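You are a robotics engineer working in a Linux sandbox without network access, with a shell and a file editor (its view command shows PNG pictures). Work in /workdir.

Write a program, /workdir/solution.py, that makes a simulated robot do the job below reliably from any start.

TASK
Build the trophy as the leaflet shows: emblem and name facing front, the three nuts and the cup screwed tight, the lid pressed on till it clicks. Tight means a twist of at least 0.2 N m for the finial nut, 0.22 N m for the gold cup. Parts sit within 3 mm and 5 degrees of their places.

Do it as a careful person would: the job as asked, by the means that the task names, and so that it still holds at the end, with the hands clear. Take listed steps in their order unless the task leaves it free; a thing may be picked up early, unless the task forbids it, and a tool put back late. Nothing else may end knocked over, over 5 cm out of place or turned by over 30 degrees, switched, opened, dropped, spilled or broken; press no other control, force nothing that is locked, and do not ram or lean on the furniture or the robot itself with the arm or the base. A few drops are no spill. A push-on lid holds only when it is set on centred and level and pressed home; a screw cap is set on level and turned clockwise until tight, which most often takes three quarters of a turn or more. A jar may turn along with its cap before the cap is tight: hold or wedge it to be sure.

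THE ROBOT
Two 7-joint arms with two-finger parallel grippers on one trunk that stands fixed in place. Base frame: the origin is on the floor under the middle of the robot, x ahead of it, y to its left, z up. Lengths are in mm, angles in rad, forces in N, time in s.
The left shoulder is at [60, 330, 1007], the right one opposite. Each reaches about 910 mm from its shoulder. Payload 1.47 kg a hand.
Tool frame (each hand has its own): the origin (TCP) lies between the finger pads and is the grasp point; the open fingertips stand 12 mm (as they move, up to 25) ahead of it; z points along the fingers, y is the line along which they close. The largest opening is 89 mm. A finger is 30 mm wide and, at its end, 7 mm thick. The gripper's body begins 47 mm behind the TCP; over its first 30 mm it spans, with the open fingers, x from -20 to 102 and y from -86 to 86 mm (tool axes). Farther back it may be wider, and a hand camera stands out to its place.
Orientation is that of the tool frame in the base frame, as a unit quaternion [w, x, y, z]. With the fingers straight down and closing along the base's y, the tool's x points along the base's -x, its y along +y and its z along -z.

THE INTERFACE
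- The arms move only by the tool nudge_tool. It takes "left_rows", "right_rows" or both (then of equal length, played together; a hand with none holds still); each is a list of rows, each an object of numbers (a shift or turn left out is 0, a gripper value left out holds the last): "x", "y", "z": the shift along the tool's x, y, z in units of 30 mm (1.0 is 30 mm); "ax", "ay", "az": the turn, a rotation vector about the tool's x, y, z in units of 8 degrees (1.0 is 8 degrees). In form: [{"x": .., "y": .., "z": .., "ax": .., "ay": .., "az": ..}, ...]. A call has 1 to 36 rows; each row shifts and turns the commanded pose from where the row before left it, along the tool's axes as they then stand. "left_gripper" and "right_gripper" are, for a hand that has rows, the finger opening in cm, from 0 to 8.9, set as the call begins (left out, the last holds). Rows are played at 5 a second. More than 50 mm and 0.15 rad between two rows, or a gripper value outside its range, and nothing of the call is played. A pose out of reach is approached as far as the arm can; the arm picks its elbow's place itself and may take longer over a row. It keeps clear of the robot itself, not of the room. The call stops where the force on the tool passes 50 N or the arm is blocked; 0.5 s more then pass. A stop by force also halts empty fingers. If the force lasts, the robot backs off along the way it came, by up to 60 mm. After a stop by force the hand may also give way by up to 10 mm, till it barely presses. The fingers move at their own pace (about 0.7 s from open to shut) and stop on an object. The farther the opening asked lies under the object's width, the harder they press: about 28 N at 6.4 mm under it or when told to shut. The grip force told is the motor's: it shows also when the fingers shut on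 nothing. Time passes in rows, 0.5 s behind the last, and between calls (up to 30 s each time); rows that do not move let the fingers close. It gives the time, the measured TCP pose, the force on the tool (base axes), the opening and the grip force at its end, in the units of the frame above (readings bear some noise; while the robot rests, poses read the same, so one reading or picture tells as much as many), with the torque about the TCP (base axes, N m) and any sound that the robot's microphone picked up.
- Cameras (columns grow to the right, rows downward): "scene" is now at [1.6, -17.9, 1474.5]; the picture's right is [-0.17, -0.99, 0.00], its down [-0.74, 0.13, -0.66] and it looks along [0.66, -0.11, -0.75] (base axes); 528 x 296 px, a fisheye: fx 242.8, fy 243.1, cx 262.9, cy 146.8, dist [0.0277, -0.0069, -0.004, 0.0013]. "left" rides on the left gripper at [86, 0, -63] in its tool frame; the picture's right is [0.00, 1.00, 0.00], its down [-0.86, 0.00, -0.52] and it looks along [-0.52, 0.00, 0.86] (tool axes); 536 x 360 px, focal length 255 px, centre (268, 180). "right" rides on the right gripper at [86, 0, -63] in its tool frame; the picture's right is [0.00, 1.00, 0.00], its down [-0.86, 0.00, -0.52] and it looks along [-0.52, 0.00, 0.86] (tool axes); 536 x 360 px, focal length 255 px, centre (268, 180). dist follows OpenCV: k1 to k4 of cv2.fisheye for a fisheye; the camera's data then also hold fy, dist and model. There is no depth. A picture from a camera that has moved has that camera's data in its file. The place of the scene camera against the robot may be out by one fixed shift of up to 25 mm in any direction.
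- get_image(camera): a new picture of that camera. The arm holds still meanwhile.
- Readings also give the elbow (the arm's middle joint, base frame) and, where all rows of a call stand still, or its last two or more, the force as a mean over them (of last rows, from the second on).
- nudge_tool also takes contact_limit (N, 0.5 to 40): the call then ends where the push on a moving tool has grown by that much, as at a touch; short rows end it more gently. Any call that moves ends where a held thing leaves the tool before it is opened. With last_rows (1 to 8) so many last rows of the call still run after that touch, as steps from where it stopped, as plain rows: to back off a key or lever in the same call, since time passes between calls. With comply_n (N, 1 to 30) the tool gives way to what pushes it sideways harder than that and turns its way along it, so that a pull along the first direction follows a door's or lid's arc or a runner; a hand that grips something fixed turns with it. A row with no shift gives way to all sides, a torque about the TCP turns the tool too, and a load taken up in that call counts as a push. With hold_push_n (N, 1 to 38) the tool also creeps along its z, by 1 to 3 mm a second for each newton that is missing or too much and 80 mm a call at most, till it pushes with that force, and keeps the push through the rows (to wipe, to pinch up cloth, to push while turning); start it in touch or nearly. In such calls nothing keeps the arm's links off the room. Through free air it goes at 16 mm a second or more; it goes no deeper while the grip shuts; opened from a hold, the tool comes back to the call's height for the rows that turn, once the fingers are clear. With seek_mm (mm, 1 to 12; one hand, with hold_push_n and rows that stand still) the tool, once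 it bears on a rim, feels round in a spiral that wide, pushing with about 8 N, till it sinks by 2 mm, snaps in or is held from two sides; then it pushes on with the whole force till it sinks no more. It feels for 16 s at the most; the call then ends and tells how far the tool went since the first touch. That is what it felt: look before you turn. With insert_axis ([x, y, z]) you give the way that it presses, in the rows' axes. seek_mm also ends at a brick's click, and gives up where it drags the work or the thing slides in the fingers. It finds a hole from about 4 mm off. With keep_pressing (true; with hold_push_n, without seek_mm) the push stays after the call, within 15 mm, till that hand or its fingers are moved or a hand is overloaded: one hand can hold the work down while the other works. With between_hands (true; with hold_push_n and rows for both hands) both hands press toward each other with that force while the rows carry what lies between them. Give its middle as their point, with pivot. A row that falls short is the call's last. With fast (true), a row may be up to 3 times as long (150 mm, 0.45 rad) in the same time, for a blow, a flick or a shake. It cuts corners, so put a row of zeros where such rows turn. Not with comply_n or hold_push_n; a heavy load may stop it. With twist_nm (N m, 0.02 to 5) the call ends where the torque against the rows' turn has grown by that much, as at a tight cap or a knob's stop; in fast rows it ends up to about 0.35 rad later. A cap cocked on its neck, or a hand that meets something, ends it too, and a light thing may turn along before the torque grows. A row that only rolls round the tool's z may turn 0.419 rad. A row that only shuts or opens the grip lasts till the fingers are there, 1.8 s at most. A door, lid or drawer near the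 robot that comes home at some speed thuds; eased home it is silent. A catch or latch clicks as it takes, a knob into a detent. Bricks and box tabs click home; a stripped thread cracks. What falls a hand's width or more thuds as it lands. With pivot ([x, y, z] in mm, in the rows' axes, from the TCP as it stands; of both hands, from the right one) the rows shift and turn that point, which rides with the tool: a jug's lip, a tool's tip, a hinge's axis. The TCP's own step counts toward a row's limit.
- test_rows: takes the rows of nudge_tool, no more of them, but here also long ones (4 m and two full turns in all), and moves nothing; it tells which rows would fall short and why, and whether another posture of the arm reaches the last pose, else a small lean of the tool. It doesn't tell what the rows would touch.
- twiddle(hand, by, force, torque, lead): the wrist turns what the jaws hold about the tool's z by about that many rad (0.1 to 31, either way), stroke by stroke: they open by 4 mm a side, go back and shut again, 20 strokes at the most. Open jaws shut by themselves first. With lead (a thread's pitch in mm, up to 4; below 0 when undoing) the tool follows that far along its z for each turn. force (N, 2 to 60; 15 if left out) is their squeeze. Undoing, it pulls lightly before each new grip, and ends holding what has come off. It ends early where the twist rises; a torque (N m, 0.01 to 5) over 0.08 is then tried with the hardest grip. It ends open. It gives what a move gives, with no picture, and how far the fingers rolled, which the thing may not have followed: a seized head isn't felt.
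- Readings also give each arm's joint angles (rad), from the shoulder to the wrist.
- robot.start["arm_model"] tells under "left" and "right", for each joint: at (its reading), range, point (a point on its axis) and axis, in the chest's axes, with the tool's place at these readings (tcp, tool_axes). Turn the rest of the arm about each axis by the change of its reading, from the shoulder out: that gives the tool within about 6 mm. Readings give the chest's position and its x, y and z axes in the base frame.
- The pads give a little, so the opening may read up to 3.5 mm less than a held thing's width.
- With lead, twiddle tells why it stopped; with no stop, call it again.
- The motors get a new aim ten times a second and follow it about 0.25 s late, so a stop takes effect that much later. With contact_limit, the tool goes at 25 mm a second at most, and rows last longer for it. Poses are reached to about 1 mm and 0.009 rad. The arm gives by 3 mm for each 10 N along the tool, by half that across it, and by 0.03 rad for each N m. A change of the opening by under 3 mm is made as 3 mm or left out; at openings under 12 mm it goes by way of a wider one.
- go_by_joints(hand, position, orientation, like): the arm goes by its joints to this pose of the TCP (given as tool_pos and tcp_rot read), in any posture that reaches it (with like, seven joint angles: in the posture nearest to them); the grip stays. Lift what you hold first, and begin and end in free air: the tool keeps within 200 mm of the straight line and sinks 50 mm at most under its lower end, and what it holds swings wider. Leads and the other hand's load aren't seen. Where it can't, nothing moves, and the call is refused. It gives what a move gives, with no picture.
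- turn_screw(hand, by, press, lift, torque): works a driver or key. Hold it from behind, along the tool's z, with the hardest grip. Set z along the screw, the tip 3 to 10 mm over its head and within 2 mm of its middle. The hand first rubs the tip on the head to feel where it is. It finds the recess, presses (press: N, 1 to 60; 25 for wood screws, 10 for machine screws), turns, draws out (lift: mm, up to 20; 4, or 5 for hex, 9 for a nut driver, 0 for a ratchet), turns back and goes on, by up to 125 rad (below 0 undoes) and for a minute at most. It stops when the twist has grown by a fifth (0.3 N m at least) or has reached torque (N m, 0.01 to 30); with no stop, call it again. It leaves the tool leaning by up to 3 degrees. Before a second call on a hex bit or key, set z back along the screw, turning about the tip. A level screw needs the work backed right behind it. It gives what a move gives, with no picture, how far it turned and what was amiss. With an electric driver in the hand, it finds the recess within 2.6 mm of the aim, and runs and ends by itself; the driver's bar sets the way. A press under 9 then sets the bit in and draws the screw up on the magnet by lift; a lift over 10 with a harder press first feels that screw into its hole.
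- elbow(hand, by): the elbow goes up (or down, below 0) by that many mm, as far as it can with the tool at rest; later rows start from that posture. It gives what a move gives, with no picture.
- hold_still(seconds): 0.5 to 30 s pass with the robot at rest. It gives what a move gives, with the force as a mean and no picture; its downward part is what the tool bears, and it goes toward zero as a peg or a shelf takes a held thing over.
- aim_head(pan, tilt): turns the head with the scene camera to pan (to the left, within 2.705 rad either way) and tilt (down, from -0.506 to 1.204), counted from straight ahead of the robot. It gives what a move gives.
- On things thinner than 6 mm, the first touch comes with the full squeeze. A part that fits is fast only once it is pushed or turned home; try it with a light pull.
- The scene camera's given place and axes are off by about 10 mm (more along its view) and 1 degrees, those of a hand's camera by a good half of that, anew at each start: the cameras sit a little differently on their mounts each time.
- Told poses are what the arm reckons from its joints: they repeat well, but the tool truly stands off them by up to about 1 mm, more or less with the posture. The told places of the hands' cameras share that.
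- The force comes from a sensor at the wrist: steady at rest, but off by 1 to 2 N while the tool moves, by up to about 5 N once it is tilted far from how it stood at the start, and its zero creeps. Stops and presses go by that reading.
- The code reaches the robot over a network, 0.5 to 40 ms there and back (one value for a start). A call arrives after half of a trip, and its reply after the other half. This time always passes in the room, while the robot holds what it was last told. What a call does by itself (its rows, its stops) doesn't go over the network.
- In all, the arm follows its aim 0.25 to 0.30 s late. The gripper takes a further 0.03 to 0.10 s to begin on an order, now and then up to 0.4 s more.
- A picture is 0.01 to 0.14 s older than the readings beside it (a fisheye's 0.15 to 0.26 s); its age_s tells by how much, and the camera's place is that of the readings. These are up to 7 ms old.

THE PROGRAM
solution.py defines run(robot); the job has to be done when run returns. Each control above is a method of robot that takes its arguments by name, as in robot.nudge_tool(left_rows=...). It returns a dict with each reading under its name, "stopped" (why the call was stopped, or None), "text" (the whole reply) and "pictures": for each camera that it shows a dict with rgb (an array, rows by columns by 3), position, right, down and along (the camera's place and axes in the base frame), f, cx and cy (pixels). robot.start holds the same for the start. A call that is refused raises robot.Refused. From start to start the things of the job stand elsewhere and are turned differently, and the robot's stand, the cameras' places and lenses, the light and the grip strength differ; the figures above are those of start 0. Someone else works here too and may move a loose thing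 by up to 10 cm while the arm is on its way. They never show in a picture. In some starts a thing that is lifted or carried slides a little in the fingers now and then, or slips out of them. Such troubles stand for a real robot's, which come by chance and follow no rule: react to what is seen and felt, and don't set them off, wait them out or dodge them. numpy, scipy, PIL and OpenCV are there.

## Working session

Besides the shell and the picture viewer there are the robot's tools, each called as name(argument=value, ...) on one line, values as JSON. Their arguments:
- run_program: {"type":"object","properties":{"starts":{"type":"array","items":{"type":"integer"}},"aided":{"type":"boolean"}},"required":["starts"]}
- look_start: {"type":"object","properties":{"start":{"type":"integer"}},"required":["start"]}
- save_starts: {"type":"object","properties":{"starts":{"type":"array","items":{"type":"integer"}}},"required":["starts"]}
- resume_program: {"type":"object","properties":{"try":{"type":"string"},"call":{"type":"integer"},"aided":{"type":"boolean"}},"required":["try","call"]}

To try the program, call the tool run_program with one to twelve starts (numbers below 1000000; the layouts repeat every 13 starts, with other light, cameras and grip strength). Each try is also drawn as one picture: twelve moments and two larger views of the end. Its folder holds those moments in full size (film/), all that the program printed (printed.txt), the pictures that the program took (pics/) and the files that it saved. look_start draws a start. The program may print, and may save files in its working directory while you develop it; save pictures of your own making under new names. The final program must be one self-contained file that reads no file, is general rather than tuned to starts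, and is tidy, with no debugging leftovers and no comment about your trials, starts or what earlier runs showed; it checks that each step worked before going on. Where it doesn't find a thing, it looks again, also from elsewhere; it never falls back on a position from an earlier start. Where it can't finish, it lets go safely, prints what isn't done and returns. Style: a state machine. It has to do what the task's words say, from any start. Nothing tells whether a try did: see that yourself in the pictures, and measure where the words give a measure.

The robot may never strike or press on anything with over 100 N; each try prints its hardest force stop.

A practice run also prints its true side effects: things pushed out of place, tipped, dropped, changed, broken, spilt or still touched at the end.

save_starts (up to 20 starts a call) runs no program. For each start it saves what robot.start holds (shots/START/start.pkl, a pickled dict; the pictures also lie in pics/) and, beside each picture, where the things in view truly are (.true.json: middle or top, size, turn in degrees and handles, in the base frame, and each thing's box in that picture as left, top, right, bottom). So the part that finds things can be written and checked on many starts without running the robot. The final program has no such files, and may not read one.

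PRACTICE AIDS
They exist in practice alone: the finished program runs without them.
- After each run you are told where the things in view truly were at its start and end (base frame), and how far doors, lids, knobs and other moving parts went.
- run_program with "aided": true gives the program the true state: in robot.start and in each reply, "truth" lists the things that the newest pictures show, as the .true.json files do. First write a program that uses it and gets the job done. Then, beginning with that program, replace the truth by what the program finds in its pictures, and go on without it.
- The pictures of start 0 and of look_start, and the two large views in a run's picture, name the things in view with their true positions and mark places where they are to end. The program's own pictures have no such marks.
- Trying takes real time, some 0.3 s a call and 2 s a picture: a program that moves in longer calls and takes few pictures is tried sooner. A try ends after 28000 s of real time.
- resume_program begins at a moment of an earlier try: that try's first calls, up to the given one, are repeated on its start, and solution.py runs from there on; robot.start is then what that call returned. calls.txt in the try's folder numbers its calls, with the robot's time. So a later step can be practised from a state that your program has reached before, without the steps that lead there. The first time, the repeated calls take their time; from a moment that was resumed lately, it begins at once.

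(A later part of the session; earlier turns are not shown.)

```bash
cd /workdir; ls; cat my/build.sh; wc -l src/*; cat src/f_job.py
```

```text
my
pics
runs
shots
solution.py
src
start0
#!/bin/sh
cd /workdir; cat src/a_geom.py src/b_parts.py src/c_vision.py src/d_arm.py src/e_plan.py src/f_job.py "$@" > solution.py; python3 -c "import ast;ast.parse(open('/workdir/solution.py').read())"
   99 src/a_geom.py
  107 src/b_parts.py
  518 src/c_vision.py
  226 src/d_arm.py
  491 src/e_plan.py
  556 src/f_job.py
 1997 total


# ---------------------------------------------------------------- the job

# Views for the left hand, as (place, azimuth, tilt); the right hand takes their mirror images.
SURVEY = [((720, 400, 1010), 5, 31), ((720, 140, 1010), -15, 25), ((640, 230, 930), -85, 12),
          ((640, 260, 930), 70, 12), ((780, 280, 930), 0, 34), ((690, 300, 930), 0, 0)]
SEARCH = [((620, 520, 960), 0, 10), ((770, 470, 950), 20, 34), ((590, 300, 960), 0, 0), ((590, 130, 950), -30, 0),
          ((760, 120, 950), -40, 34), ((580, 40, 930), -80, 10)]
HOPS = [(0, 0), (1.2, 0), (-1.2, 0), (0, 0), (0, 1.4), (0, -1.4), (1.2, 1.4), (1.2, -1.4), (-1.2, -1.4), (-1.2, 1.4),
        (2.4, 0), (-2.4, 0), (0, 3), (0, -3), (0, 4.6), (0, -4.6)]
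PITCH = 1.25
CREEP = 1.2  # dragged sideways, the base lags: the pads creep along its frame
CUP_TWIST = 0.4  # N m; the task asks for 0.22
NUT_TWISTS = 0.3, 0.3, 0.25, 0.25, 0.22, 0.22  # it asks for 0.2; weak fingers slip on the nut before the higher ones
LID_PUSH = 44  # N
TIPPED = 11  # degrees: as far as the slot lets the name plate lean
PLATE_VIEW = Pose((-105, 0, 50), pointing(0, 42))  # the tool, from the plate's foot: to look at it,
PLATE_ENDS = Pose(30 * Z, pointing(0, 65)) @ Pose((7 - fingertip(80)) * Z)  # and to hold it by its ends
MOST_DETOURS, MOST_STROKES = 24, 16  # for one step


class Builder:
    """The state machine: each state does one piece of the job, checks it, and returns the next state."""

    def __init__(self, robot):
        self.robot, self.bench = robot, Bench()
        self.arms = Arm(robot, 'left'), Arm(robot, 'right')
        self.arm = self.arms[0]  # the one at work; the other one rests
        self.plan = None
        self.fastened = False  # the part that has been left at its seat needs nothing more
        self.located_by = None  # the arm whose camera last placed the base
        self.fresh = False  # nothing has been moved since the last survey
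        self.plate_lean = None
        self.detours = self.searches = self.strokes = 0

    def run(self):
        state = self.ready
        while state:
            try:
                state = state()
            except (Trouble, self.robot.Refused) as trouble:
                print('Setback:', trouble)
                self.detours += 1
                if isinstance(trouble, Slip):
                    state = self.lose
                else:
                    state = self.recover if self.detours <= MOST_DETOURS else self.give_up

    # ------------------------------------------------------------ moving and looking

    def use(self, arm):
        if arm is not self.arm:
            self.travel(self.arm.rest)
            self.arm = arm
        return arm

    def travel(self, goal, opening=None):
        arm = self.arm
        if arm.contorted and not arm.load:
            self.straighten()
        rise, rest = self.bench.route(arm, goal, opening or arm.opening)
        if opening and rise:
            arm.follow(rise)
            rise = []
        arm.follow(rise + rest, opening)

    def straighten(self):
        """Takes the arm up high and into its usual posture."""
        arm = self.arm
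        high = Pose((*arm.aim.p[:2], self.bench.table + 380), arm.aim.R)
        arm.play([arm.within_reach(pose) for pose in arm.line(high, 25)])
        arm.go_by_joints(arm.rest.shifted(100 * Z))

    def look_from(self, pose):
        """A picture from this pose, or from as near above it as there is room."""
        obstacles = self.bench.obstacles()
        poses = (self.arm.within_reach(pose.shifted(lift * Z)) for lift in range(0, 300, 15))
        self.travel(next((p for p in poses if clearance(p, 89, obstacles) > 20), self.arm.rest), 89)
        return self.arm.look()

    def locate(self):
        """Places the base anew, by a look from above it. Returns that view."""
        arm, bench = self.arm, self.bench
        base, *parts = bench.trophy + bench.on_seat
        top = max(thing.skin[:, 2].max() for thing in [base] + parts)
        guide = next((part for part in parts if part.shape is DECK), base)
        covers = bench.solids(part for part in parts if part is not guide and part.middle[2] > guide.pose.p[2])
        for aside in 0, -50, 50:
            view = self.look_from(Pose((*base.pose.p[:2], top + 60), pointing(arm.radial(base.pose.p) + aside, 17)))
            trial = Thing(guide.shape, guide.pose)
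            (share, seen), = fit([view], [trial], [freedom(x=5, y=5, rz=4 * (guide is base))], (10, 6, 3, 2), covers)
            if share > 0.45 and seen > 40:
                break
        else:
            raise Trouble(f'the {guide.shape.name} is not where it was')
        if guide is base:
            base.pose = trial.pose
        else:
            shift = (trial.pose.p - base.pose.p) * (1, 1, 0)
            bench.deck_shift = shift / max(flat(shift), 1)
            base.pose = base.pose.shifted(shift - bench.deck_shift)
        self.located_by = arm
        return view

    def look_at_seat(self):
        """Places the base anew. Returns that view, and the part at its seat, turned as the view shows it."""
        view = self.locate()
        part, = self.bench.on_seat
        if part.shape is CUP:
            blinds = {view: view.hidden()}
            part = max(all_ways_round(part, 5), key=lambda cup: coverage(cup, blinds))
        return view, part

    def seek(self, spot):
        """Takes a close look at a spot from three sides; says whether one of the missing things is there."""
        bench = self.bench
        arm = self.use(min(self.arms, key=lambda a: flat(spot - a.shoulder) - 60 * (a is self.arm)))
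        axes = [pointing(arm.radial(spot) + aside, tilt) for aside, tilt in ((-115, 0), (0, 8), (115, 0))]
        if azimuth_of(arm.aim) > arm.radial(spot):
            axes.reverse()
        views = [self.look_from(Pose(spot - R @ (-13, 0, 100), R)) for R in axes]
        least = 0.55 if spot[0] < bench.depth(spot[1]) else 0.7  # the leaflet bears pictures of the parts
        thing = examine(views, spot, bench.lacking(), bench.known, bench.table, least)
        found = thing is not None and bench.add(thing)
        if not found:
            bench.dead_ends.append(spot)
        return found

    def check_zone(self, view, zone):
        if not self.fresh and strays(view, zone, self.bench.solids()):
            raise Trouble('something has been put in the way')

    def check_hold(self):
        """Looks whether a tall part has swung round in the fingers, and if so, takes over how it sits now."""
        arm, seen = self.arm, self.arm.held
        if seen.shape.height > 30 and seen.shape not in (DECK, LID):
            (share, _), = fit([arm.look()], [seen], [freedom(x=3, z=3, ry=4, axes=arm.pose.R)], spans=(10, 6, 3, 2))
            if share > 0.7 and np.linalg.norm(rotvec(seen.pose.R.T @ arm.held.pose.R)) > math.radians(5):
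                arm.load.pose = arm.pose.inverse @ seen.pose
                return False
        return True

    def above_place(self):
        arm = self.arm
        return (arm.pose @ (arm.load.pose if arm.load else self.plan.hold)).p[2] - self.plan.place.p[2]

    def over_place(self, height):
        """The tool's pose that holds the part at this height above its place."""
        return (self.plan.place @ self.arm.load.pose.inverse).shifted(height * Z)

    def find_slot(self, entry, drop):
        """Lets the held part down into a slot; where it meets the rim, it tries again a little to the side."""
        arm, rim = self.arm, entry
        for offset in HOPS:
            arm.settle(self.over_place(rim + 4).shifted(self.plan.place.R @ (*offset, 0)), within=0.4)
            arm.lower(rim + 4 - drop + 2 * (not drop), 4, 1)
            if self.above_place() < rim - 3.5:
                return True
            rim = max(rim, self.above_place())
            arm.nudge(4 * Z)
        return False

    def withstands_pull(self):
        """Pulls lightly on the gripped part; says whether it is fast."""
        arm, height = self.arm, self.arm.pose.p[2]
        arm.nudge(7 * Z)
        fast = arm.pose.p[2] < height + 1.5
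        if fast:
            arm.nudge(-5.5 * Z)
        return fast

    def twist_cup(self):
        """Turns the cup a little further, in small steps; says whether it got tight."""
        arm, width = self.arm, self.plan.grip.width
        arm.set_grip(width + 8)
        zero = arm.moment[2]
        arm.set_grip(width - 20)
        for _ in range(25):
            arm.spin(-1.2)
            if arm.moment[2] - zero >= CUP_TWIST:
                return True
        return False

    def twist_nut(self):
        """Turns a nut further with the hardest grip; says whether it got tight."""
        for twist in NUT_TWISTS:
            self.arm.twiddle(by=0.9, force=25, torque=twist, lead=PITCH)
            if 'torque asked for' in self.arm.stopped:
                if twist == NUT_TWISTS[-1]:  # and as much more as the fingers carry
                    self.arm.twiddle(by=0.5, force=25, torque=NUT_TWISTS[0], lead=PITCH)
                return True
        return False

    def let_go(self, opening, lift):
        arm = self.arm
        if arm.load:
            self.bench.last_held[arm.load.shape], arm.load = arm.held.pose, None
        arm.set_grip(opening)
        arm.move(arm.within_reach(arm.aim.shifted(lift * Z)))

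    # ------------------------------------------------------------ states: finding out what to do

    def ready(self):
        for arm in self.arms:
            arm.go_by_joints(arm.rest)
        return self.take_stock

    def take_stock(self):
        """Looks over the table with both hands' cameras, and from more places while something is missing."""
        bench, views = self.bench, []
        for stations in SURVEY, SEARCH:
            for arm in sorted(self.arms, key=lambda a: a is not self.arm):
                self.use(arm)
                views += [self.look_from(Pose((x, y * arm.side, z), pointing(azimuth * arm.side, tilt)))
                          for (x, y, z), azimuth, tilt in stations]
                if not arm.mount.known:
                    own = [view for view in views if view.mount is arm.mount]
                    bench.table = calibrate(own, bench.table) or bench.table
            if all(arm.mount.known for arm in self.arms):
                bench.review(views)
            if bench.base and bench.lacking():
                spots = clues(views, bench.known, bench.resting_places())
                for spot in sorted(spots, key=lambda s: sum(flat(s - other) < 20 for other in bench.dead_ends))[:4]:
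                    if bench.lacking() and all(flat(spot - thing.middle) > 15 for thing in bench.fallen()):
                        self.seek(spot)
            if not bench.lacking():
                break
        if bench.base is None:
            raise Trouble('the base is not to be seen')
        self.fresh, self.located_by = True, None
        return self.inspect

    def inspect(self):
        """Looks at the trophy; a step counts as done when its part is seen at its seat."""
        bench, step = self.bench, self.bench.step
        bench.seated = bench.seated and step.shape in bench.missing()
        if bench.seated:
            view, part = self.look_at_seat()
            if not shows([view], part, least=1.15 - 0.15 * self.fastened):
                if not self.fresh:
                    raise Trouble(f'the {step.name} is not to be seen at its seat')
                bench.seated = self.fastened
        if bench.seated and not self.fastened and step.finish in ('screw', 'press'):
            return self.regrip
        if bench.seated:
            print('Fitted:', step.name)
            bench.fitted.append(step)
            self.detours = self.searches = 0
        bench.seated = self.fastened = False
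        return self.choose if len(bench.fitted) < len(STEPS) else self.check_plate

    def choose(self):
        """Decides what comes next: to stand up what has fallen, make room, bring the base near, or fit a part."""
        bench, arms, step = self.bench, self.arms, self.bench.step
        bench.passing = []
        if self.detours > MOST_DETOURS:
            return self.give_up
        for thing in bench.fallen():
            self.plan = plan_righting(bench, arms, thing) or plan_shift(bench, arms, bench.neighbours(thing))
            if self.plan:
                return self.fetch
        if not bench.base_placed:
            self.plan = plan_shift(bench, arms, bench.in_the_way())
            return self.fetch if self.plan else self.drag
        spares = [thing for thing in bench.spares(step.shape) if thing not in bench.fallen()]
        wedged = [thing for thing in bench.fallen() if thing.bottom > bench.table + SLAB_TOP - 1]
        if wedged or not spares:
            self.searches += 1
            if self.searches > 3:
                print(f'A {wedged[0].shape.name} lies on the trophy where the fingers cannot get at it.' if wedged
                      else f'The {step.name} is not to be found, or cannot be taken where it lies.')
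                return self.give_up
            return self.take_stock
        self.plan = (plan_step(bench, arms, step, spares) or plan_shift(bench, arms, spares)
                     or plan_righting(bench, arms, spares[0]) or plan_shift(bench, arms, bench.neighbours(spares[0])))
        if not self.plan:
            raise Trouble(f'there is no way to take the {step.name}')
        if self.plan.step and self.located_by is not self.use(self.plan.arm):
            self.locate()
        return self.fetch

    # ------------------------------------------------------------ states: handling

    def drag(self):
        """Draws the base to the work place by the frame of its slot."""
        arm, bench = self.use(self.arms[1]), self.bench
        self.check_zone(self.locate(), bench.sweep())
        base = bench.base
        tool = base.pose @ Pose((SLOT_X, 0, SLAB_TOP + 1 + fingertip(15)), pointing(-90))
        self.travel(tool.shifted(25 * Z), 32)
        if not shows([arm.look()], base):
            raise Trouble('the base has been moved')
        tool = base.pose @ Pose((SLOT_X, 0, SLAB_TOP + 1 + fingertip(15)), pointing(-90))
        arm.move(tool.shifted(20 * Z))
        arm.lower(20, 6, 4)
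        if arm.pose.p[2] > tool.p[2] + 3:
            raise Trouble('the fingers met something above the slot')
        arm.set_grip(5)
        if abs(arm.opening - 14) > 4:
            raise Trouble('the fingers missed the slot')
        hold = arm.pose.inverse @ base.pose
        goal = upright(base.pose.p + (WORK - base.pose.p) * (1, CREEP, 0)) @ hold.inverse
        self.fresh = False
        if arm.play(arm.line(goal, 6)):
            for _ in range(2):
                arm.nudge(np.clip(goal.p - arm.pose.p, -6, 6) * (1, 1, 0))
        arm.nudge(arm.pose.p - arm.aim.p)
        moved = arm.pose @ hold
        base.pose = upright(base.pose.p + (moved.p - base.pose.p) * (1, 1 / CREEP, 0), moved.yaw)
        self.let_go(32, 25)
        self.detours += 1
        bench.drags += 1
        self.locate()
        return self.choose

    def fetch(self):
        """Takes the planned thing off the table."""
        plan, bench = self.plan, self.bench
        arm, thing, grip = self.use(plan.arm), plan.thing, plan.grip
        self.travel(plan.tool.shifted(PICK_HOVER * Z), grip.opening)
        view = arm.look()
        if not bench.confirm([view], thing):
            raise Trouble(f'the {thing.shape.name} is not where it was')
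        self.check_zone(view, bench.zone(thing.middle, thing.shape.radius + 45))
        tool, self.fresh = plan.tool, False
        arm.move(tool.shifted(40 * Z))
        arm.lower(arm.pose.p[2] - tool.p[2], 5, 5)
        if arm.pose.p[2] > tool.p[2] + 3:
            raise Trouble(f'the fingers met something on their way down to the {thing.shape.name}')
        arm.set_grip(grip.width - 8)
        if abs(arm.opening - grip.width) > 2.8:
            raise Trouble(f'the fingers missed the {thing.shape.name}')
        hold = arm.pose.inverse @ plan.part
        hold = Pose((hold.p[0], plan.hold.p[1], hold.p[2]), plan.hold.R if grip.square else hold.R)
        arm.take(Thing(thing.shape, hold))
        bench.forget(thing)
        arm.move(arm.aim.shifted(40 * Z))
        return self.offer if plan.step else self.set_down

    def set_down(self):
        """Puts the held part on the table, and looks how it has come to rest."""
        arm = self.arm
        self.detours += 1
        self.travel(self.over_place(PICK_HOVER))
        self.check_hold()
        arm.move(self.over_place(25))
        if not arm.lower(35, 4, 3) or self.above_place() > 12:
            raise Trouble(f'the {arm.load.shape.name} did not come to rest')
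        thing, = self.bench.passing = [arm.held]
        self.let_go(self.plan.grip.opening, PICK_HOVER)
        if not self.seek(thing.middle):
            raise Trouble(f'the {thing.shape.name} is not where it was set down')
        return self.choose

    def offer(self):
        """Brings the held part over its seat."""
        plan, step = self.plan, self.plan.step
        plan.place = self.bench.seat(step, min(step.yaws, key=lambda yaw: abs(wrap(
            yaw + self.bench.base.pose.yaw - plan.place.yaw))))
        self.travel(self.over_place(step.entry + SEAT_HOVER))
        if not self.check_hold():
            raise Trouble(f'the {step.name} has slid in the fingers')
        self.arm.settle(self.over_place(step.entry + 8))
        finishes = {'slot': self.slot_in, 'slide': self.slide_on, 'screw': self.start_thread, 'press': self.press}
        return finishes[step.finish]

    def leave_on_seat(self):
        step, grip = self.plan.step, self.plan.grip
        self.bench.seated = self.fastened = True
        self.let_go(grip.width + grip.play, step.entry + SEAT_HOVER - self.above_place())
        return self.inspect

    def slot_in(self):
        step = self.plan.step
        if not self.find_slot(step.entry, step.drop):
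            raise Trouble(f'the {step.name} does not go into its slot')
        return self.leave_on_seat

    def slide_on(self):
        """Lets the part down over its rod, feeling for the way where it meets the rod's end."""
        arm, step = self.arm, self.plan.step
        if arm.lower(16, 5, 1.5):
            arm.play([arm.aim], hold_push_n=8, seek_mm=4, insert_axis=(arm.aim.R.T @ -Z).tolist())
        if self.above_place() > step.entry - 5:
            raise Trouble(f'the {step.name} does not go on')
        for _ in range(4):
            before = self.above_place()
            if before < step.drop + 2:
                break
            arm.nudge(0.3 * arm.force * (1, 1, 0) + 1.5 * Z)
            arm.lower(before - step.drop + 1.5 + 2 * (not step.drop), 6, 3)
            if self.above_place() > before - 1:
                break
        return self.leave_on_seat

    def start_thread(self):
        """Sets the part on its thread and turns it till a light pull shows that the thread has taken."""
        arm, step = self.arm, self.plan.step
        for offset in [(0, 0)] + [2.2 * turn(Z, angle)[:2, 0] for angle in (0, 180, 90, 270)]:
            if flat(offset):
                arm.settle(self.over_place(step.entry + 8).shifted((*offset, 0)))
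            arm.lower(17, 4, 1)
            arm.nudge(-1.5 * Z)
            stroke = min(azimuth_of(arm.aim) - arm.azimuths(arm.aim.p)[0], 280)
            arm.spin(-stroke, stroke / 360 * PITCH)
            if self.withstands_pull():
                arm.load, self.bench.seated, self.strokes = None, True, 0
                return self.wind
            arm.spin(stroke)
        raise Trouble(f'the thread of the {step.name} does not take')

    def wind(self):
        """Gives the part one stroke down its thread; once the twist rises, it is to be tightened."""
        arm, step, grip = self.arm, self.plan.step, self.plan.grip
        self.strokes += 1
        if self.strokes > MOST_STROKES:
            raise Trouble(f'the {step.name} does not get tight')
        start, (least, most) = arm.aim, arm.azimuths(arm.aim.p)
        end = most - 195 if step.shape is CUP else least + 2
        if step.shape is not CUP:
            arm.spin(most - 4 - azimuth_of(start), grip=grip.width + 8)
        elif azimuth_of(start) < end + 10:  # the fingers go back half a turn, over its handles
            back = [Pose(start.p + 22 * Z, turn(Z, angle) @ start.R) for angle in np.linspace(0, 180, 9)]
            arm.play([start] * 3 + back, grip.width + grip.play)
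            if arm.lower(22, 5, 5.5):
                raise Trouble('the fingers do not get down beside the cup')
        stroke = azimuth_of(arm.aim) - end
        return self.wind if arm.spin(-stroke, stroke / 360 * PITCH, grip.width - 20, twist_nm=0.13) else self.tighten

    def tighten(self):
        """Turns the part on till the wrist feels the twist that is asked for, and checks that it is down."""
        step, grip = self.plan.step, self.plan.grip
        if not (self.twist_cup() if step.shape is CUP else self.twist_nut()):
            return self.wind
        height = self.above_place()
        self.let_go(grip.width + grip.play, step.entry + SEAT_HOVER)
        if height > 4:
            raise Trouble(f'the {step.name} has stuck above its seat')
        self.fastened = True
        return self.inspect

    def press(self):
        """Sets the lid on and presses it straight down till it clicks."""
        arm = self.arm
        weight = arm.force * 1
        arm.lower(17, 5, 1)
        touch = arm.aim
        while not self.fastened and arm.force[2] - weight[2] < LID_PUSH and touch.p[2] - arm.aim.p[2] < 45:
            arm.nudge(0.3 * (arm.force - weight) * (1, 1, 0) - 4 * Z)
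            self.fastened = 'snap' in arm.text or 'click' in arm.text
        arm.play(arm.line(Pose((*touch.p[:2], arm.pose.p[2]), touch.R), 12))
        if not self.fastened:
            raise Trouble('the lid does not click')
        return self.leave_on_seat

    def regrip(self):
        """Takes hold again of a part that sits at its seat and is not yet fastened; a loose one is set on anew."""
        plan, bench = self.plan, self.bench
        arm, grip = self.use(plan.arm), plan.grip
        _, part = self.look_at_seat()
        azimuth = wrap(part.pose.yaw + 90 - 30, 180) + 30 if part.shape is CUP else -120
        tool = arm.within_reach(grip.tool(part.pose.shifted(2 * Z), azimuth, 0))
        if part.shape is LID:
            tool = (plan.place @ plan.hold.inverse).shifted(2 * Z)
        self.travel(tool.shifted(20 * Z), grip.width + grip.play)
        self.fresh = False
        if arm.lower(20, 5, 4):
            raise Trouble(f'the fingers do not get down beside the {plan.step.name}')
        arm.set_grip(grip.width - 8)
        bench.seated = abs(arm.opening - grip.width) < 4
        if not bench.seated:
            raise Trouble(f'the {plan.step.name} is not at its seat')
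        if self.withstands_pull():
            self.strokes = 0
            return self.leave_on_seat if part.shape is LID else self.wind
        arm.take(Thing(part.shape, plan.hold))
        bench.seated = False
        raise Trouble(f'the {plan.step.name} lay loose on its seat')

    # ------------------------------------------------------------ states: mending and ending

    def check_plate(self):
        """Looks whether a jolt has tipped the name plate in its slot."""
        arm = self.use(self.arms[1])
        if self.located_by is not arm:
            self.locate()
        seat = self.bench.seat(STEPS[0])
        if flat(arm.aim.p - seat(PLATE_VIEW.p)) > 10:
            self.travel(seat @ PLATE_VIEW, 89)
        arm.move(seat @ PLATE_VIEW)  # the wrist bends further here than it may in travel
        self.plate_lean = lean_in_slot(arm.look(), seat)
        return self.park if abs(self.plate_lean) < TIPPED / 2 else self.right_plate

    def right_plate(self):
        """Takes the name plate by its ends, from under the deck's edge, and rocks it upright on its foot."""
        arm, seat = self.arm, self.bench.seat(STEPS[0])
        self.detours += 1
        if self.detours > 4:
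            return self.give_up
        tool = seat @ Pose(R=turn(Y, math.copysign(TIPPED, self.plate_lean))) @ PLATE_ENDS
        arm.settle(tool @ Pose(-35 * Z))
        if arm.play(arm.line(tool, 4), contact_limit=5):
            arm.set_grip(76)
            arm.move(seat @ PLATE_ENDS)
            arm.set_grip(89)
        arm.follow([arm.aim @ Pose(-35 * Z), seat @ PLATE_VIEW])
        return self.check_plate

    def lose(self):
        """Opens the hand that a part has slipped from. Just over its seat, the part may have dropped onto that."""
        plan = self.plan
        self.bench.seated = bool(plan.step) and flat(self.arm.held.pose.p - plan.place.p) < 15
        self.let_go(plan.grip.width + plan.grip.play, 10)
        return self.take_stock

    def recover(self):
        """Takes a held part back to where it was; with empty hands, looks at everything anew."""
        arm, bench, plan = self.arm, self.bench, self.plan
        if plan:
            bench.failures.append(plan.stance)
        if arm.load:
            if flat(arm.held.pose.p - plan.place.p) < 30:
                clear = plan.step.entry + SEAT_HOVER if plan.step else PICK_HOVER
                arm.move(arm.aim.shifted(max(clear - self.above_place(), 0) * Z))
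            if arm.contorted:
                self.straighten()
            tried = flat(plan.place.p - plan.part.p) < 1
            plan.place = tried and spot_for(bench, self.arms, plan) or plan.part
            plan.step, self.located_by = None, None
            return self.set_down
        arm.set_grip(max(arm.opening + 10, plan.grip.width + plan.grip.play if plan else 0))
        if plan:
            bench.doubt(plan.thing)
        return self.take_stock

    def park(self):
        self.travel(self.arm.rest)
        print('The trophy is built.')

    def give_up(self):
        """Lets go where nothing falls far, and tells what is left."""
        arm = self.arm
        left = [step.name for step in STEPS[len(self.bench.fitted):]]
        print('Not done:', ', '.join(left) or 'setting the name plate upright and drawing the hand back')
        try:
            if arm.load:
                arm.lower(arm.held.pose.p[2] - self.bench.table + 5, 4, 5)
                self.let_go(arm.opening + 12, PICK_HOVER)
            self.travel(arm.rest)
        except (Trouble, self.robot.Refused) as trouble:
            print('The hand stays where it is:', trouble)


def run(robot):
    Builder(robot).run()
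```

```bash
cd /workdir; cat src/a_geom.py src/b_parts.py src/d_arm.py
```

```text
"""Builds the trophy of the leaflet.

The hands' cameras find the parts by fitting their outlines to the pictures. The base is drawn to where both arms
reach it, and the parts go on in the leaflet's order; each step is checked by touch and by sight. What slips or is
moved is looked for again and, if it has fallen over, stood up. `Builder`, at the end, is the state machine.
"""
import copy
import functools
import itertools
import math

import cv2
import numpy as np
from scipy import ndimage
from scipy.optimize import least_squares
from scipy.spatial import ConvexHull, cKDTree
from scipy.spatial.transform import Rotation

X, Y, Z = np.eye(3)


# ---------------------------------------------------------------- geometry

def turn(axis, degrees):
    return Rotation.from_rotvec(np.radians(degrees) * np.asarray(axis, float)).as_matrix()


def rotvec(R):
    return Rotation.from_matrix(R).as_rotvec()


def wrap(degrees, period=360):
    return (degrees + period / 2) % period - period / 2


def bearing(v):
    return math.degrees(math.atan2(v[1], v[0]))


def flat(v):
    return math.hypot(v[0], v[1])


class Pose:
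    """A rigid frame: origin p (mm) and axes R. Calling it maps local points outward."""

    def __init__(self, p=(0, 0, 0), R=np.eye(3)):
        self.p, self.R = np.array(p, float), np.array(R, float)

    def __call__(self, points):
        return np.asarray(points, float) @ self.R.T + self.p

    def __matmul__(self, other):
        return Pose(self(other.p), self.R @ other.R)

    @property
    def inverse(self):
        return Pose(-self.p @ self.R, self.R.T)

    @property
    def yaw(self):
        return bearing(self.R[:, 0])

    @property
    def lean(self):
        return math.degrees(math.acos(np.clip(self.R[2, 2], -1, 1)))

    def shifted(self, by):
        return Pose(self.p + by, self.R)

    def twisted(self, shift, spin, about):
        """Moved by a shift and a rotation vector about a point."""
        Q = Rotation.from_rotvec(spin).as_matrix()
        return Pose(about + Q @ (self.p - about) + shift, Q @ self.R)


def upright(p, yaw=0):
    return Pose(p, turn(Z, yaw))


def lathe(*profile, at=(0, 0, 0), sides=40):
    """Points of a solid of revolution, from (radius, height) pairs."""
    a = np.linspace(0, 2 * np.pi, sides, endpoint=False)
    return np.vstack([np.c_[r * np.cos(a), r * np.sin(a), np.full(sides, float(z))] for r, z in profile]) + at


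def box(xs, ys, zs):
    return np.array(list(itertools.product(xs, ys, zs)), float)


def skin(points, spacing=4):
    """Points spread over the surface of the points' convex hull."""
    spread = [points]
    for corners in points[ConvexHull(points).simplices]:
        n = math.ceil(np.linalg.norm(corners - np.roll(corners, 1, 0), axis=1).max() / spacing)
        i, j = np.triu_indices(n + 1)
        spread.append(np.c_[i, j - i, n - j] @ corners / n)
    spread = np.vstack(spread)
    return spread[np.unique(np.round(spread / spacing), axis=0, return_index=True)[1]]


# ---------------------------------------------------------------- the parts

class Shape:
    """A kind of thing: convex solids and flat holes, each with its tint.

    Its origin is the middle of its underside; x points to the rear of the trophy.
    The first `marks` solids make the blob of colour by which it is found.
    `period` is the turn (degrees) after which it looks the same, 0 if it is round.
    `face` is the blue print on its front, if it has one; `reversible` tells that it looks the same upside down.
    """

    def __init__(self, name, solids, holes=(), period=0, marks=None, face=None, reversible=False):
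        self.name, self.solids, self.holes, self.period = name, list(solids), list(holes), period
        self.face, self.reversible = face, reversible
        self.marks = [points for _, points in self.solids[:marks]]
        self.tint = self.solids[0][0]
        self.tints = {tint for tint, _ in self.solids if tint} | ({'blue'} if face is not None else set())
        self.points = np.vstack([points for _, points in self.solids])
        self.height = self.points[:, 2].max()
        self.radius = np.hypot(*self.points[:, :2].T).max()

    def skin(self):
        return np.vstack([skin(points) for _, points in self.solids])


class Thing:
    """A shape at a place."""

    def __init__(self, shape, pose):
        self.shape, self.pose = shape, pose

    @property
    def middle(self):
        return self.pose(Z * self.shape.height / 2)

    @property
    def skin(self):
        return self.pose(self.shape.skin)

    @property
    def solids(self):
        return [self.pose(points) for _, points in self.shape.solids]

    @property
    def bottom(self):
        return self.pose(self.shape.points)[:, 2].min()

    def flipped(self, axis):
        """The thing after half a turn about one of its own axes."""
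        return Thing(self.shape, self.pose.twisted(0, np.pi * self.pose.R @ axis, self.middle))


def laid(shape, spot, R):
    """The pose in which a shape with these axes touches the table at a spot."""
    return Pose(spot - R @ (Z * shape.height / 2) * (1, 1, 0) - (shape.points @ R[2]).min() * Z, R)


def all_ways_round(thing, step):
    """A standing thing in all the turns that can be told apart, so many degrees from one to the next."""
    period = thing.shape.period
    return [Thing(thing.shape, upright(thing.pose.p, yaw - period / 2)) for yaw in range(0, period, step)]


def tube(name, tint, *profile):
    height = profile[-1][1]
    return Shape(name, [(tint, lathe(*profile))], [('dark', lathe((4.7, height))), ('dark', lathe((4.7, 0)))],
                 reversible=len(profile) == 2)


SLAB_TOP, DECK_TOP, ROD_TOP, SLOT_X = 29, 132.5, 141, -74.3
RODS = [turn(Z, a) @ (58 * X) for a in (0, -120, 120)]  # rear, right, left

BASE = Shape('base', [('gold', box((-16.5, 16.5), (-16.5, 16.5), (SLAB_TOP, 36.5))),
                      ('gold', box((SLOT_X - 7.8, SLOT_X + 7.8), (-45.7, 45.7), (SLAB_TOP, 36.5))),
                      ('dark', box((-88, 82), (-80.6, 80.6), (3, SLAB_TOP)))]
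             + [(None, lathe((4, SLAB_TOP), (4, ROD_TOP), at=rod, sides=12)) for rod in RODS], period=360, marks=1)
DECK = Shape('deck', [('gold', lathe((17.4, 9.5), (17.4, 24.5))), ('dark', lathe((79.6, 0), (79.6, 9.5), sides=72)),
                      (None, lathe((4, 24.5), (4, 68), sides=12))],
             [('dark', lathe((5.3, 9.5), at=rod)) for rod in RODS], period=120, marks=1)
RING = tube('ring', 'gold', (17.9, 0), (17.9, 11.7))
BLUE_COLUMN = tube('blue column', 'blue', (13.5, 0), (13.5, 69.8))
GREEN_COLUMN = tube('green column', 'green', (13.5, 0), (13.5, 69.8))
STEM = tube('stem', 'blue', (15.4, 0), (15.4, 5), (11.6, 25.8))
COLLAR = tube('collar', 'green', (15.2, 0), (15.2, 9.7))
NUT = Shape('nut', [('gold', lathe((13.1, 0), (13.1, 12.2), (2, 26)))])
LID = Shape('lid', [('gold', lathe((30.2, 4.8), (30.2, 8), (10, 18))), ('gold', lathe((7.3, 18), (7.3, 32), (4, 37))),
                    ('gold', lathe((26, 0), (26, 4.8)))])
HANDLE = (25, 25), (40, 31), (52, 47), (52, 54), (47, 62.5), (30, 60)
CUP = Shape('cup', [('gold', lathe((14, 15), (26, 32), (29, 44), (30.5, 66))), ('gold', lathe((16, 0), (11, 15)))]
            + [('gold', np.array([(x, s * r, z) for x in (-2.5, 2.5) for r, z in HANDLE])) for s in (1, -1)],
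            period=180)
MEDALLION = Shape('medallion', [('gold', lathe((21, -4.5), (21, 4.5))[:, [2, 0, 1]] + 35.7 * Z),
                                ('gold', box((-11, 11), (-11, 11), (0, 15)))],
                  period=180, face=lathe((16, -4.5))[:, [2, 0, 1]] + 35.7 * Z)
PLATE = Shape('name plate', [('inked', box((-2, 2), (-40, 40), (0, 34)))], period=180,
              face=box([-2], (-35, 35), (10, 29)), reversible=True)
HOLDER = Shape('plate holder', [('gold', box((-19, 19), (-51, 51), (0, 6))),
                                ('gold', box((-7, 7), (-45, 45), (6, 15)))], period=180)
FULL_HOLDER = Shape('name plate in its holder', HOLDER.solids + [('gold', PLATE.points + 6 * Z)], period=180)

KIT = {BASE: 1, HOLDER: 1, PLATE: 1, MEDALLION: 1, RING: 6, GREEN_COLUMN: 1, BLUE_COLUMN: 2, DECK: 1, NUT: 3,
       STEM: 1, COLLAR: 1, CUP: 1, LID: 1}
LANDMARKS = RING, GREEN_COLUMN, BLUE_COLUMN, NUT, STEM, COLLAR, LID
LAID_OUT = BASE, FULL_HOLDER, MEDALLION, DECK, CUP, *LANDMARKS  # as the things stand at first


# ---------------------------------------------------------------- the arms

class Trouble(Exception):
    """A step went wrong, in a way that a fresh look and another try may mend."""


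class Slip(Trouble):
    """The held part has left the fingers."""


def pointing(azimuth, tilt=0):
    """Tool axes: fingers down, the camera toward the azimuth, the fingertips swung toward it by the tilt."""
    return turn(Z, azimuth) @ turn(Y, -tilt) @ np.diag([1.0, -1, -1])


def azimuth_of(pose):
    return wrap(bearing(pose.R[:, 1]) + 90)


def tilt_of(R):
    return math.degrees(math.atan2(R[2, 0], -R[2, 2]))


def between(a, b, share):
    """A pose on the way from a to b; the wrist never rolls through the back, where its joint ends."""
    first, last = azimuth_of(a), azimuth_of(b)
    A, B = turn(Z, -first) @ a.R, turn(Z, -last) @ b.R
    rest = A @ Rotation.from_rotvec(share * rotvec(A.T @ B)).as_matrix()
    return Pose(a.p + share * (b.p - a.p), turn(Z, first + share * (last - first)) @ rest)


def hand_boxes(opening):
    """The hand as boxes in the tool's frame (middles, half sizes); y counts as its absolute value."""
    half, tip = opening / 2, fingertip(opening)
    spans = np.array([[(-16, 16), (half, half + 8), (tip - 15, tip)],
                      [(-16, 16), (half, half + 14), (tip - 38, tip - 15)],
                      [(-16, 16), (half, half + 26), (tip - 52, tip - 38)],
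                      [(-16, 16), (half, half + 38), (tip - 60, tip - 52)],
                      [(-15, 15), (half, half + 44), (tip - 66, tip - 60)],
                      [(-15, 15), (half, half + 50), (tip - 100, tip - 66)],
                      [(-20, 20), (-53, 53), (-77, -47)],
                      [(20, 106), (-16, 16), (-100, -47)],
                      [(-40, 40), (-53, 53), (-300, -77)]])
    return spans.mean(2), np.diff(spans, axis=2)[..., 0] / 2


def clearance(tool, opening, points):
    """The least distance from the hand to the points."""
    local = tool.inverse(points)
    local = local[(abs(local[:, :2]) < 135).all(1) & (local[:, 2] < 55)]
    local[:, 1] = abs(local[:, 1])
    middles, halves = hand_boxes(opening)
    beyond = abs(local[:, None] - middles) - halves
    distances = np.linalg.norm(np.maximum(beyond, 0), axis=2) + np.minimum(beyond.max(2), 0)
    return distances.min(initial=25)


def underhang(R, opening):
    """How far the hand, with these axes, reaches below its TCP; behind the fingertips, with some to spare."""
    middles, halves = hand_boxes(opening)
    lows = middles[:, 0] * R[2, 0] + middles[:, 2] * R[2, 2] - middles[:, 1] * abs(R[2, 1]) - halves @ abs(R[2])
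    return -min(lows[0], lows[2:].min() - 4)


class Arm:
    """One arm: its readings, the pose it was last told, its camera and what it holds."""

    POSTURE = [0, 0.2, 0, 1.7, 0, 1.2, 0]
    UPPER, FORE, SPAN = 297.6, 351.2, 638  # the two long links, and the most that the wrist gets from the shoulder

    def __init__(self, robot, name):
        self.robot, self.name, self.side = robot, name, 1 if name == 'left' else -1
        self.shoulder = np.array([60, 330 * self.side, 1007])
        self.rest = Pose((590, 520 * self.side, 1020), pointing(0))
        self.mount = Mount()
        self.load = None  # the held thing, with its pose in the tool's frame
        self.gripped = 0  # the opening on it
        self.read(robot.start)
        self.aim = self.pose

    def read(self, reply):
        w, x, y, z = reply[self.name + '_tcp_rot']
        self.pose = Pose(reply[self.name + '_tool_pos'], Rotation.from_quat([x, y, z, w]).as_matrix())
        self.opening, self.joints = reply[self.name + '_width'], reply[self.name + '_joint angles']
        self.force, self.moment = np.array(reply[self.name + '_force']), np.array(reply[self.name + '_moment'])
        self.stopped, self.text = reply['stopped'] or '', reply['text']

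    def look(self):
        return View(self.robot.get_image(camera=self.name)['pictures'][self.name], self.mount, self.pose, self.opening)

    def take(self, load):
        self.load, self.gripped = load, self.opening

    @property
    def held(self):
        return Thing(self.load.shape, self.pose @ self.load.pose)

    @property
    def contorted(self):
        return abs(self.joints[2]) > 1.1 or abs(self.joints[4]) > 2 or self.joints[5] < 0.05

    def wrist(self, pose):
        """Where the wrist stands from the shoulder, for a pose of the tool."""
        along, out = pose.R[:, 2], (pose.p - self.shoulder) * (1, 1, 0)
        across = out - (out @ along) * along
        return pose.p - 246.6 * along - 76 * across / np.linalg.norm(across) - self.shoulder

    def room(self, pose, opening, points):
        """The least distance from the hand or the wrist to the points."""
        to_wrist = np.linalg.norm(points - self.shoulder - self.wrist(pose), axis=1).min()
        return min(clearance(pose, opening, points), to_wrist - 75)

    def radial(self, point):
        return bearing(point - self.shoulder)

    def azimuths(self, point):
        """The least and the greatest azimuth to which the wrist rolls at a point."""
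        return max(self.radial(point) - 148, -167), min(self.radial(point) + 148, 167)

    def underside(self, pose):
        """The direction, square to the forearm, in which the wrist usually bends."""
        wrist = self.wrist(pose)
        span = np.linalg.norm(wrist)
        drop = math.acos(np.clip((self.FORE ** 2 + span ** 2 - self.UPPER ** 2) / (2 * self.FORE * span), -1, 1))
        drop += math.radians(12.75) - math.atan2(wrist[2], flat(wrist))
        return -math.sin(drop) * wrist * (1, 1, 0) / flat(wrist) - math.cos(drop) * Z

    def spare_bend(self, pose):
        """By how many degrees the wrist stays clear of the straight line, where it would flip."""
        return math.degrees(math.asin(np.clip(pose.R[:, 2] @ self.underside(pose), -1, 1))) - 8

    def slack(self, pose):
        """How far (mm) a pose lies inside the arm's reach."""
        least, most = self.azimuths(pose.p)
        if not least <= azimuth_of(pose) <= most:
            return -1
        return min(self.SPAN - np.linalg.norm(self.wrist(pose)), 3 * self.spare_bend(pose))

    def within_reach(self, pose):
        """The pose, bent down and drawn toward the shoulder as far as it has to be."""
        for _ in range(2):
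            axis = np.cross(pose.R[:, 2], self.underside(pose))
            pose = Pose(pose.p, turn(axis / np.linalg.norm(axis), max(-self.spare_bend(pose), 0)) @ pose.R)
        wrist = self.wrist(pose)
        excess = flat(wrist) - math.sqrt(max(self.SPAN ** 2 - wrist[2] ** 2, 0))
        return pose.shifted(-max(excess, 0) * wrist * (1, 1, 0) / flat(wrist))

    def play(self, poses, grip=None, **options):
        """Plays one row for each pose; says whether all were played."""
        if grip is not None:
            options[self.name + '_gripper'] = float(np.clip(grip, 0, 89)) / 10
        for first in range(0, len(poses), 36):
            rows = []
            for pose in poses[first:first + 36]:
                step = self.aim.inverse @ pose
                values = (*step.p / 30, *rotvec(step.R) / math.radians(8))
                rows.append(dict(zip(('x', 'y', 'z', 'ax', 'ay', 'az'), map(float, values))))
                self.aim = pose
            self.read(self.robot.nudge_tool(**{self.name + '_rows': rows}, **options))
            if "on the row's line" in self.stopped:
                self.aim = Pose((*self.aim.p[:2], self.pose.p[2]), self.aim.R)
            elif self.stopped or 'hold_push_n' in options or 'out of reach' in self.text:
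                self.aim = self.pose
            if self.load and abs(self.opening - self.gripped) > 3.5:
                raise Slip(f'the {self.load.shape.name} left the fingers')
            if self.stopped:
                return False
        return True

    def line(self, goal, step, start=None, degrees=7.5):
        """Poses from the start to the goal, at most a step (mm) and so many degrees apart."""
        start = start or self.aim
        swing = abs(azimuth_of(goal) - azimuth_of(start))
        bend = math.degrees(np.linalg.norm(rotvec(between(start, goal, 0.01).R.T @ start.R))) * 100
        count = math.ceil(max(np.linalg.norm(goal.p - start.p) / step, max(swing, bend) / degrees, 1))
        return [between(start, goal, (i + 1) / count) for i in range(count)]

    def follow(self, poses, grip=None):
        """Goes through free air."""
        rows = [row for a, b in zip([self.aim] + poses, poses) for row in self.line(b, 45, a, 8.4)]
        played = self.play(rows, grip)
        off = rows[-1].inverse @ self.pose
        if not played or np.linalg.norm(off.p) + 100 * np.linalg.norm(rotvec(off.R)) > 12:
            self.aim = self.pose
            raise Trouble(f'the {self.name} arm did not get where it was sent: {self.stopped or "out of reach"}')
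        self.aim = between(self.aim, self.pose, 0.3)

    def move(self, goal, step=15):
        self.follow(self.line(goal, step))

    def settle(self, goal, within=0.6):
        """Goes to a pose nearby and takes out what the joints' friction leaves over."""
        self.move(goal, step=12)
        for _ in range(3):
            miss, skew = goal.p - self.pose.p, rotvec(goal.R @ self.pose.R.T)
            if flat(miss) < within and np.linalg.norm(skew) < 0.01:
                break
            self.play([self.aim.twisted(0.7 * miss, 0.5 * skew, self.aim.p)])

    def lower(self, by, force, step=2.5):
        """Goes straight down till it has gone so far or meets the force; says whether it met it."""
        return not self.play(self.line(self.aim.shifted(-by * Z), step), contact_limit=force)

    def nudge(self, by):
        self.play([self.aim.shifted(by)])

    def spin(self, degrees, sink=0, grip=None, **options):
        """Rolls the upright hand, once its fingers are at the new opening; says whether it rolled all the way."""
        start, shares = self.aim, np.linspace(0, 1, math.ceil(abs(degrees) / 23.5) + 1)[1:]
        poses = [Pose(start.p - share * sink * Z, turn(Z, share * degrees) @ start.R) for share in shares]
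        return self.play([start] * (0 if grip is None else 3) + poses, grip, **options)

        self.play([self.aim], opening)

    def twiddle(self, **options):
        self.read(self.robot.twiddle(hand=self.name, **options))
        self.aim = self.pose

    def go_by_joints(self, pose):
        x, y, z, w = map(float, Rotation.from_matrix(pose.R).as_quat())
        self.read(self.robot.go_by_joints(hand=self.name, position=pose.p.tolist(), orientation=[w, x, y, z],
                                          like=self.POSTURE))
        self.aim = self.pose
```

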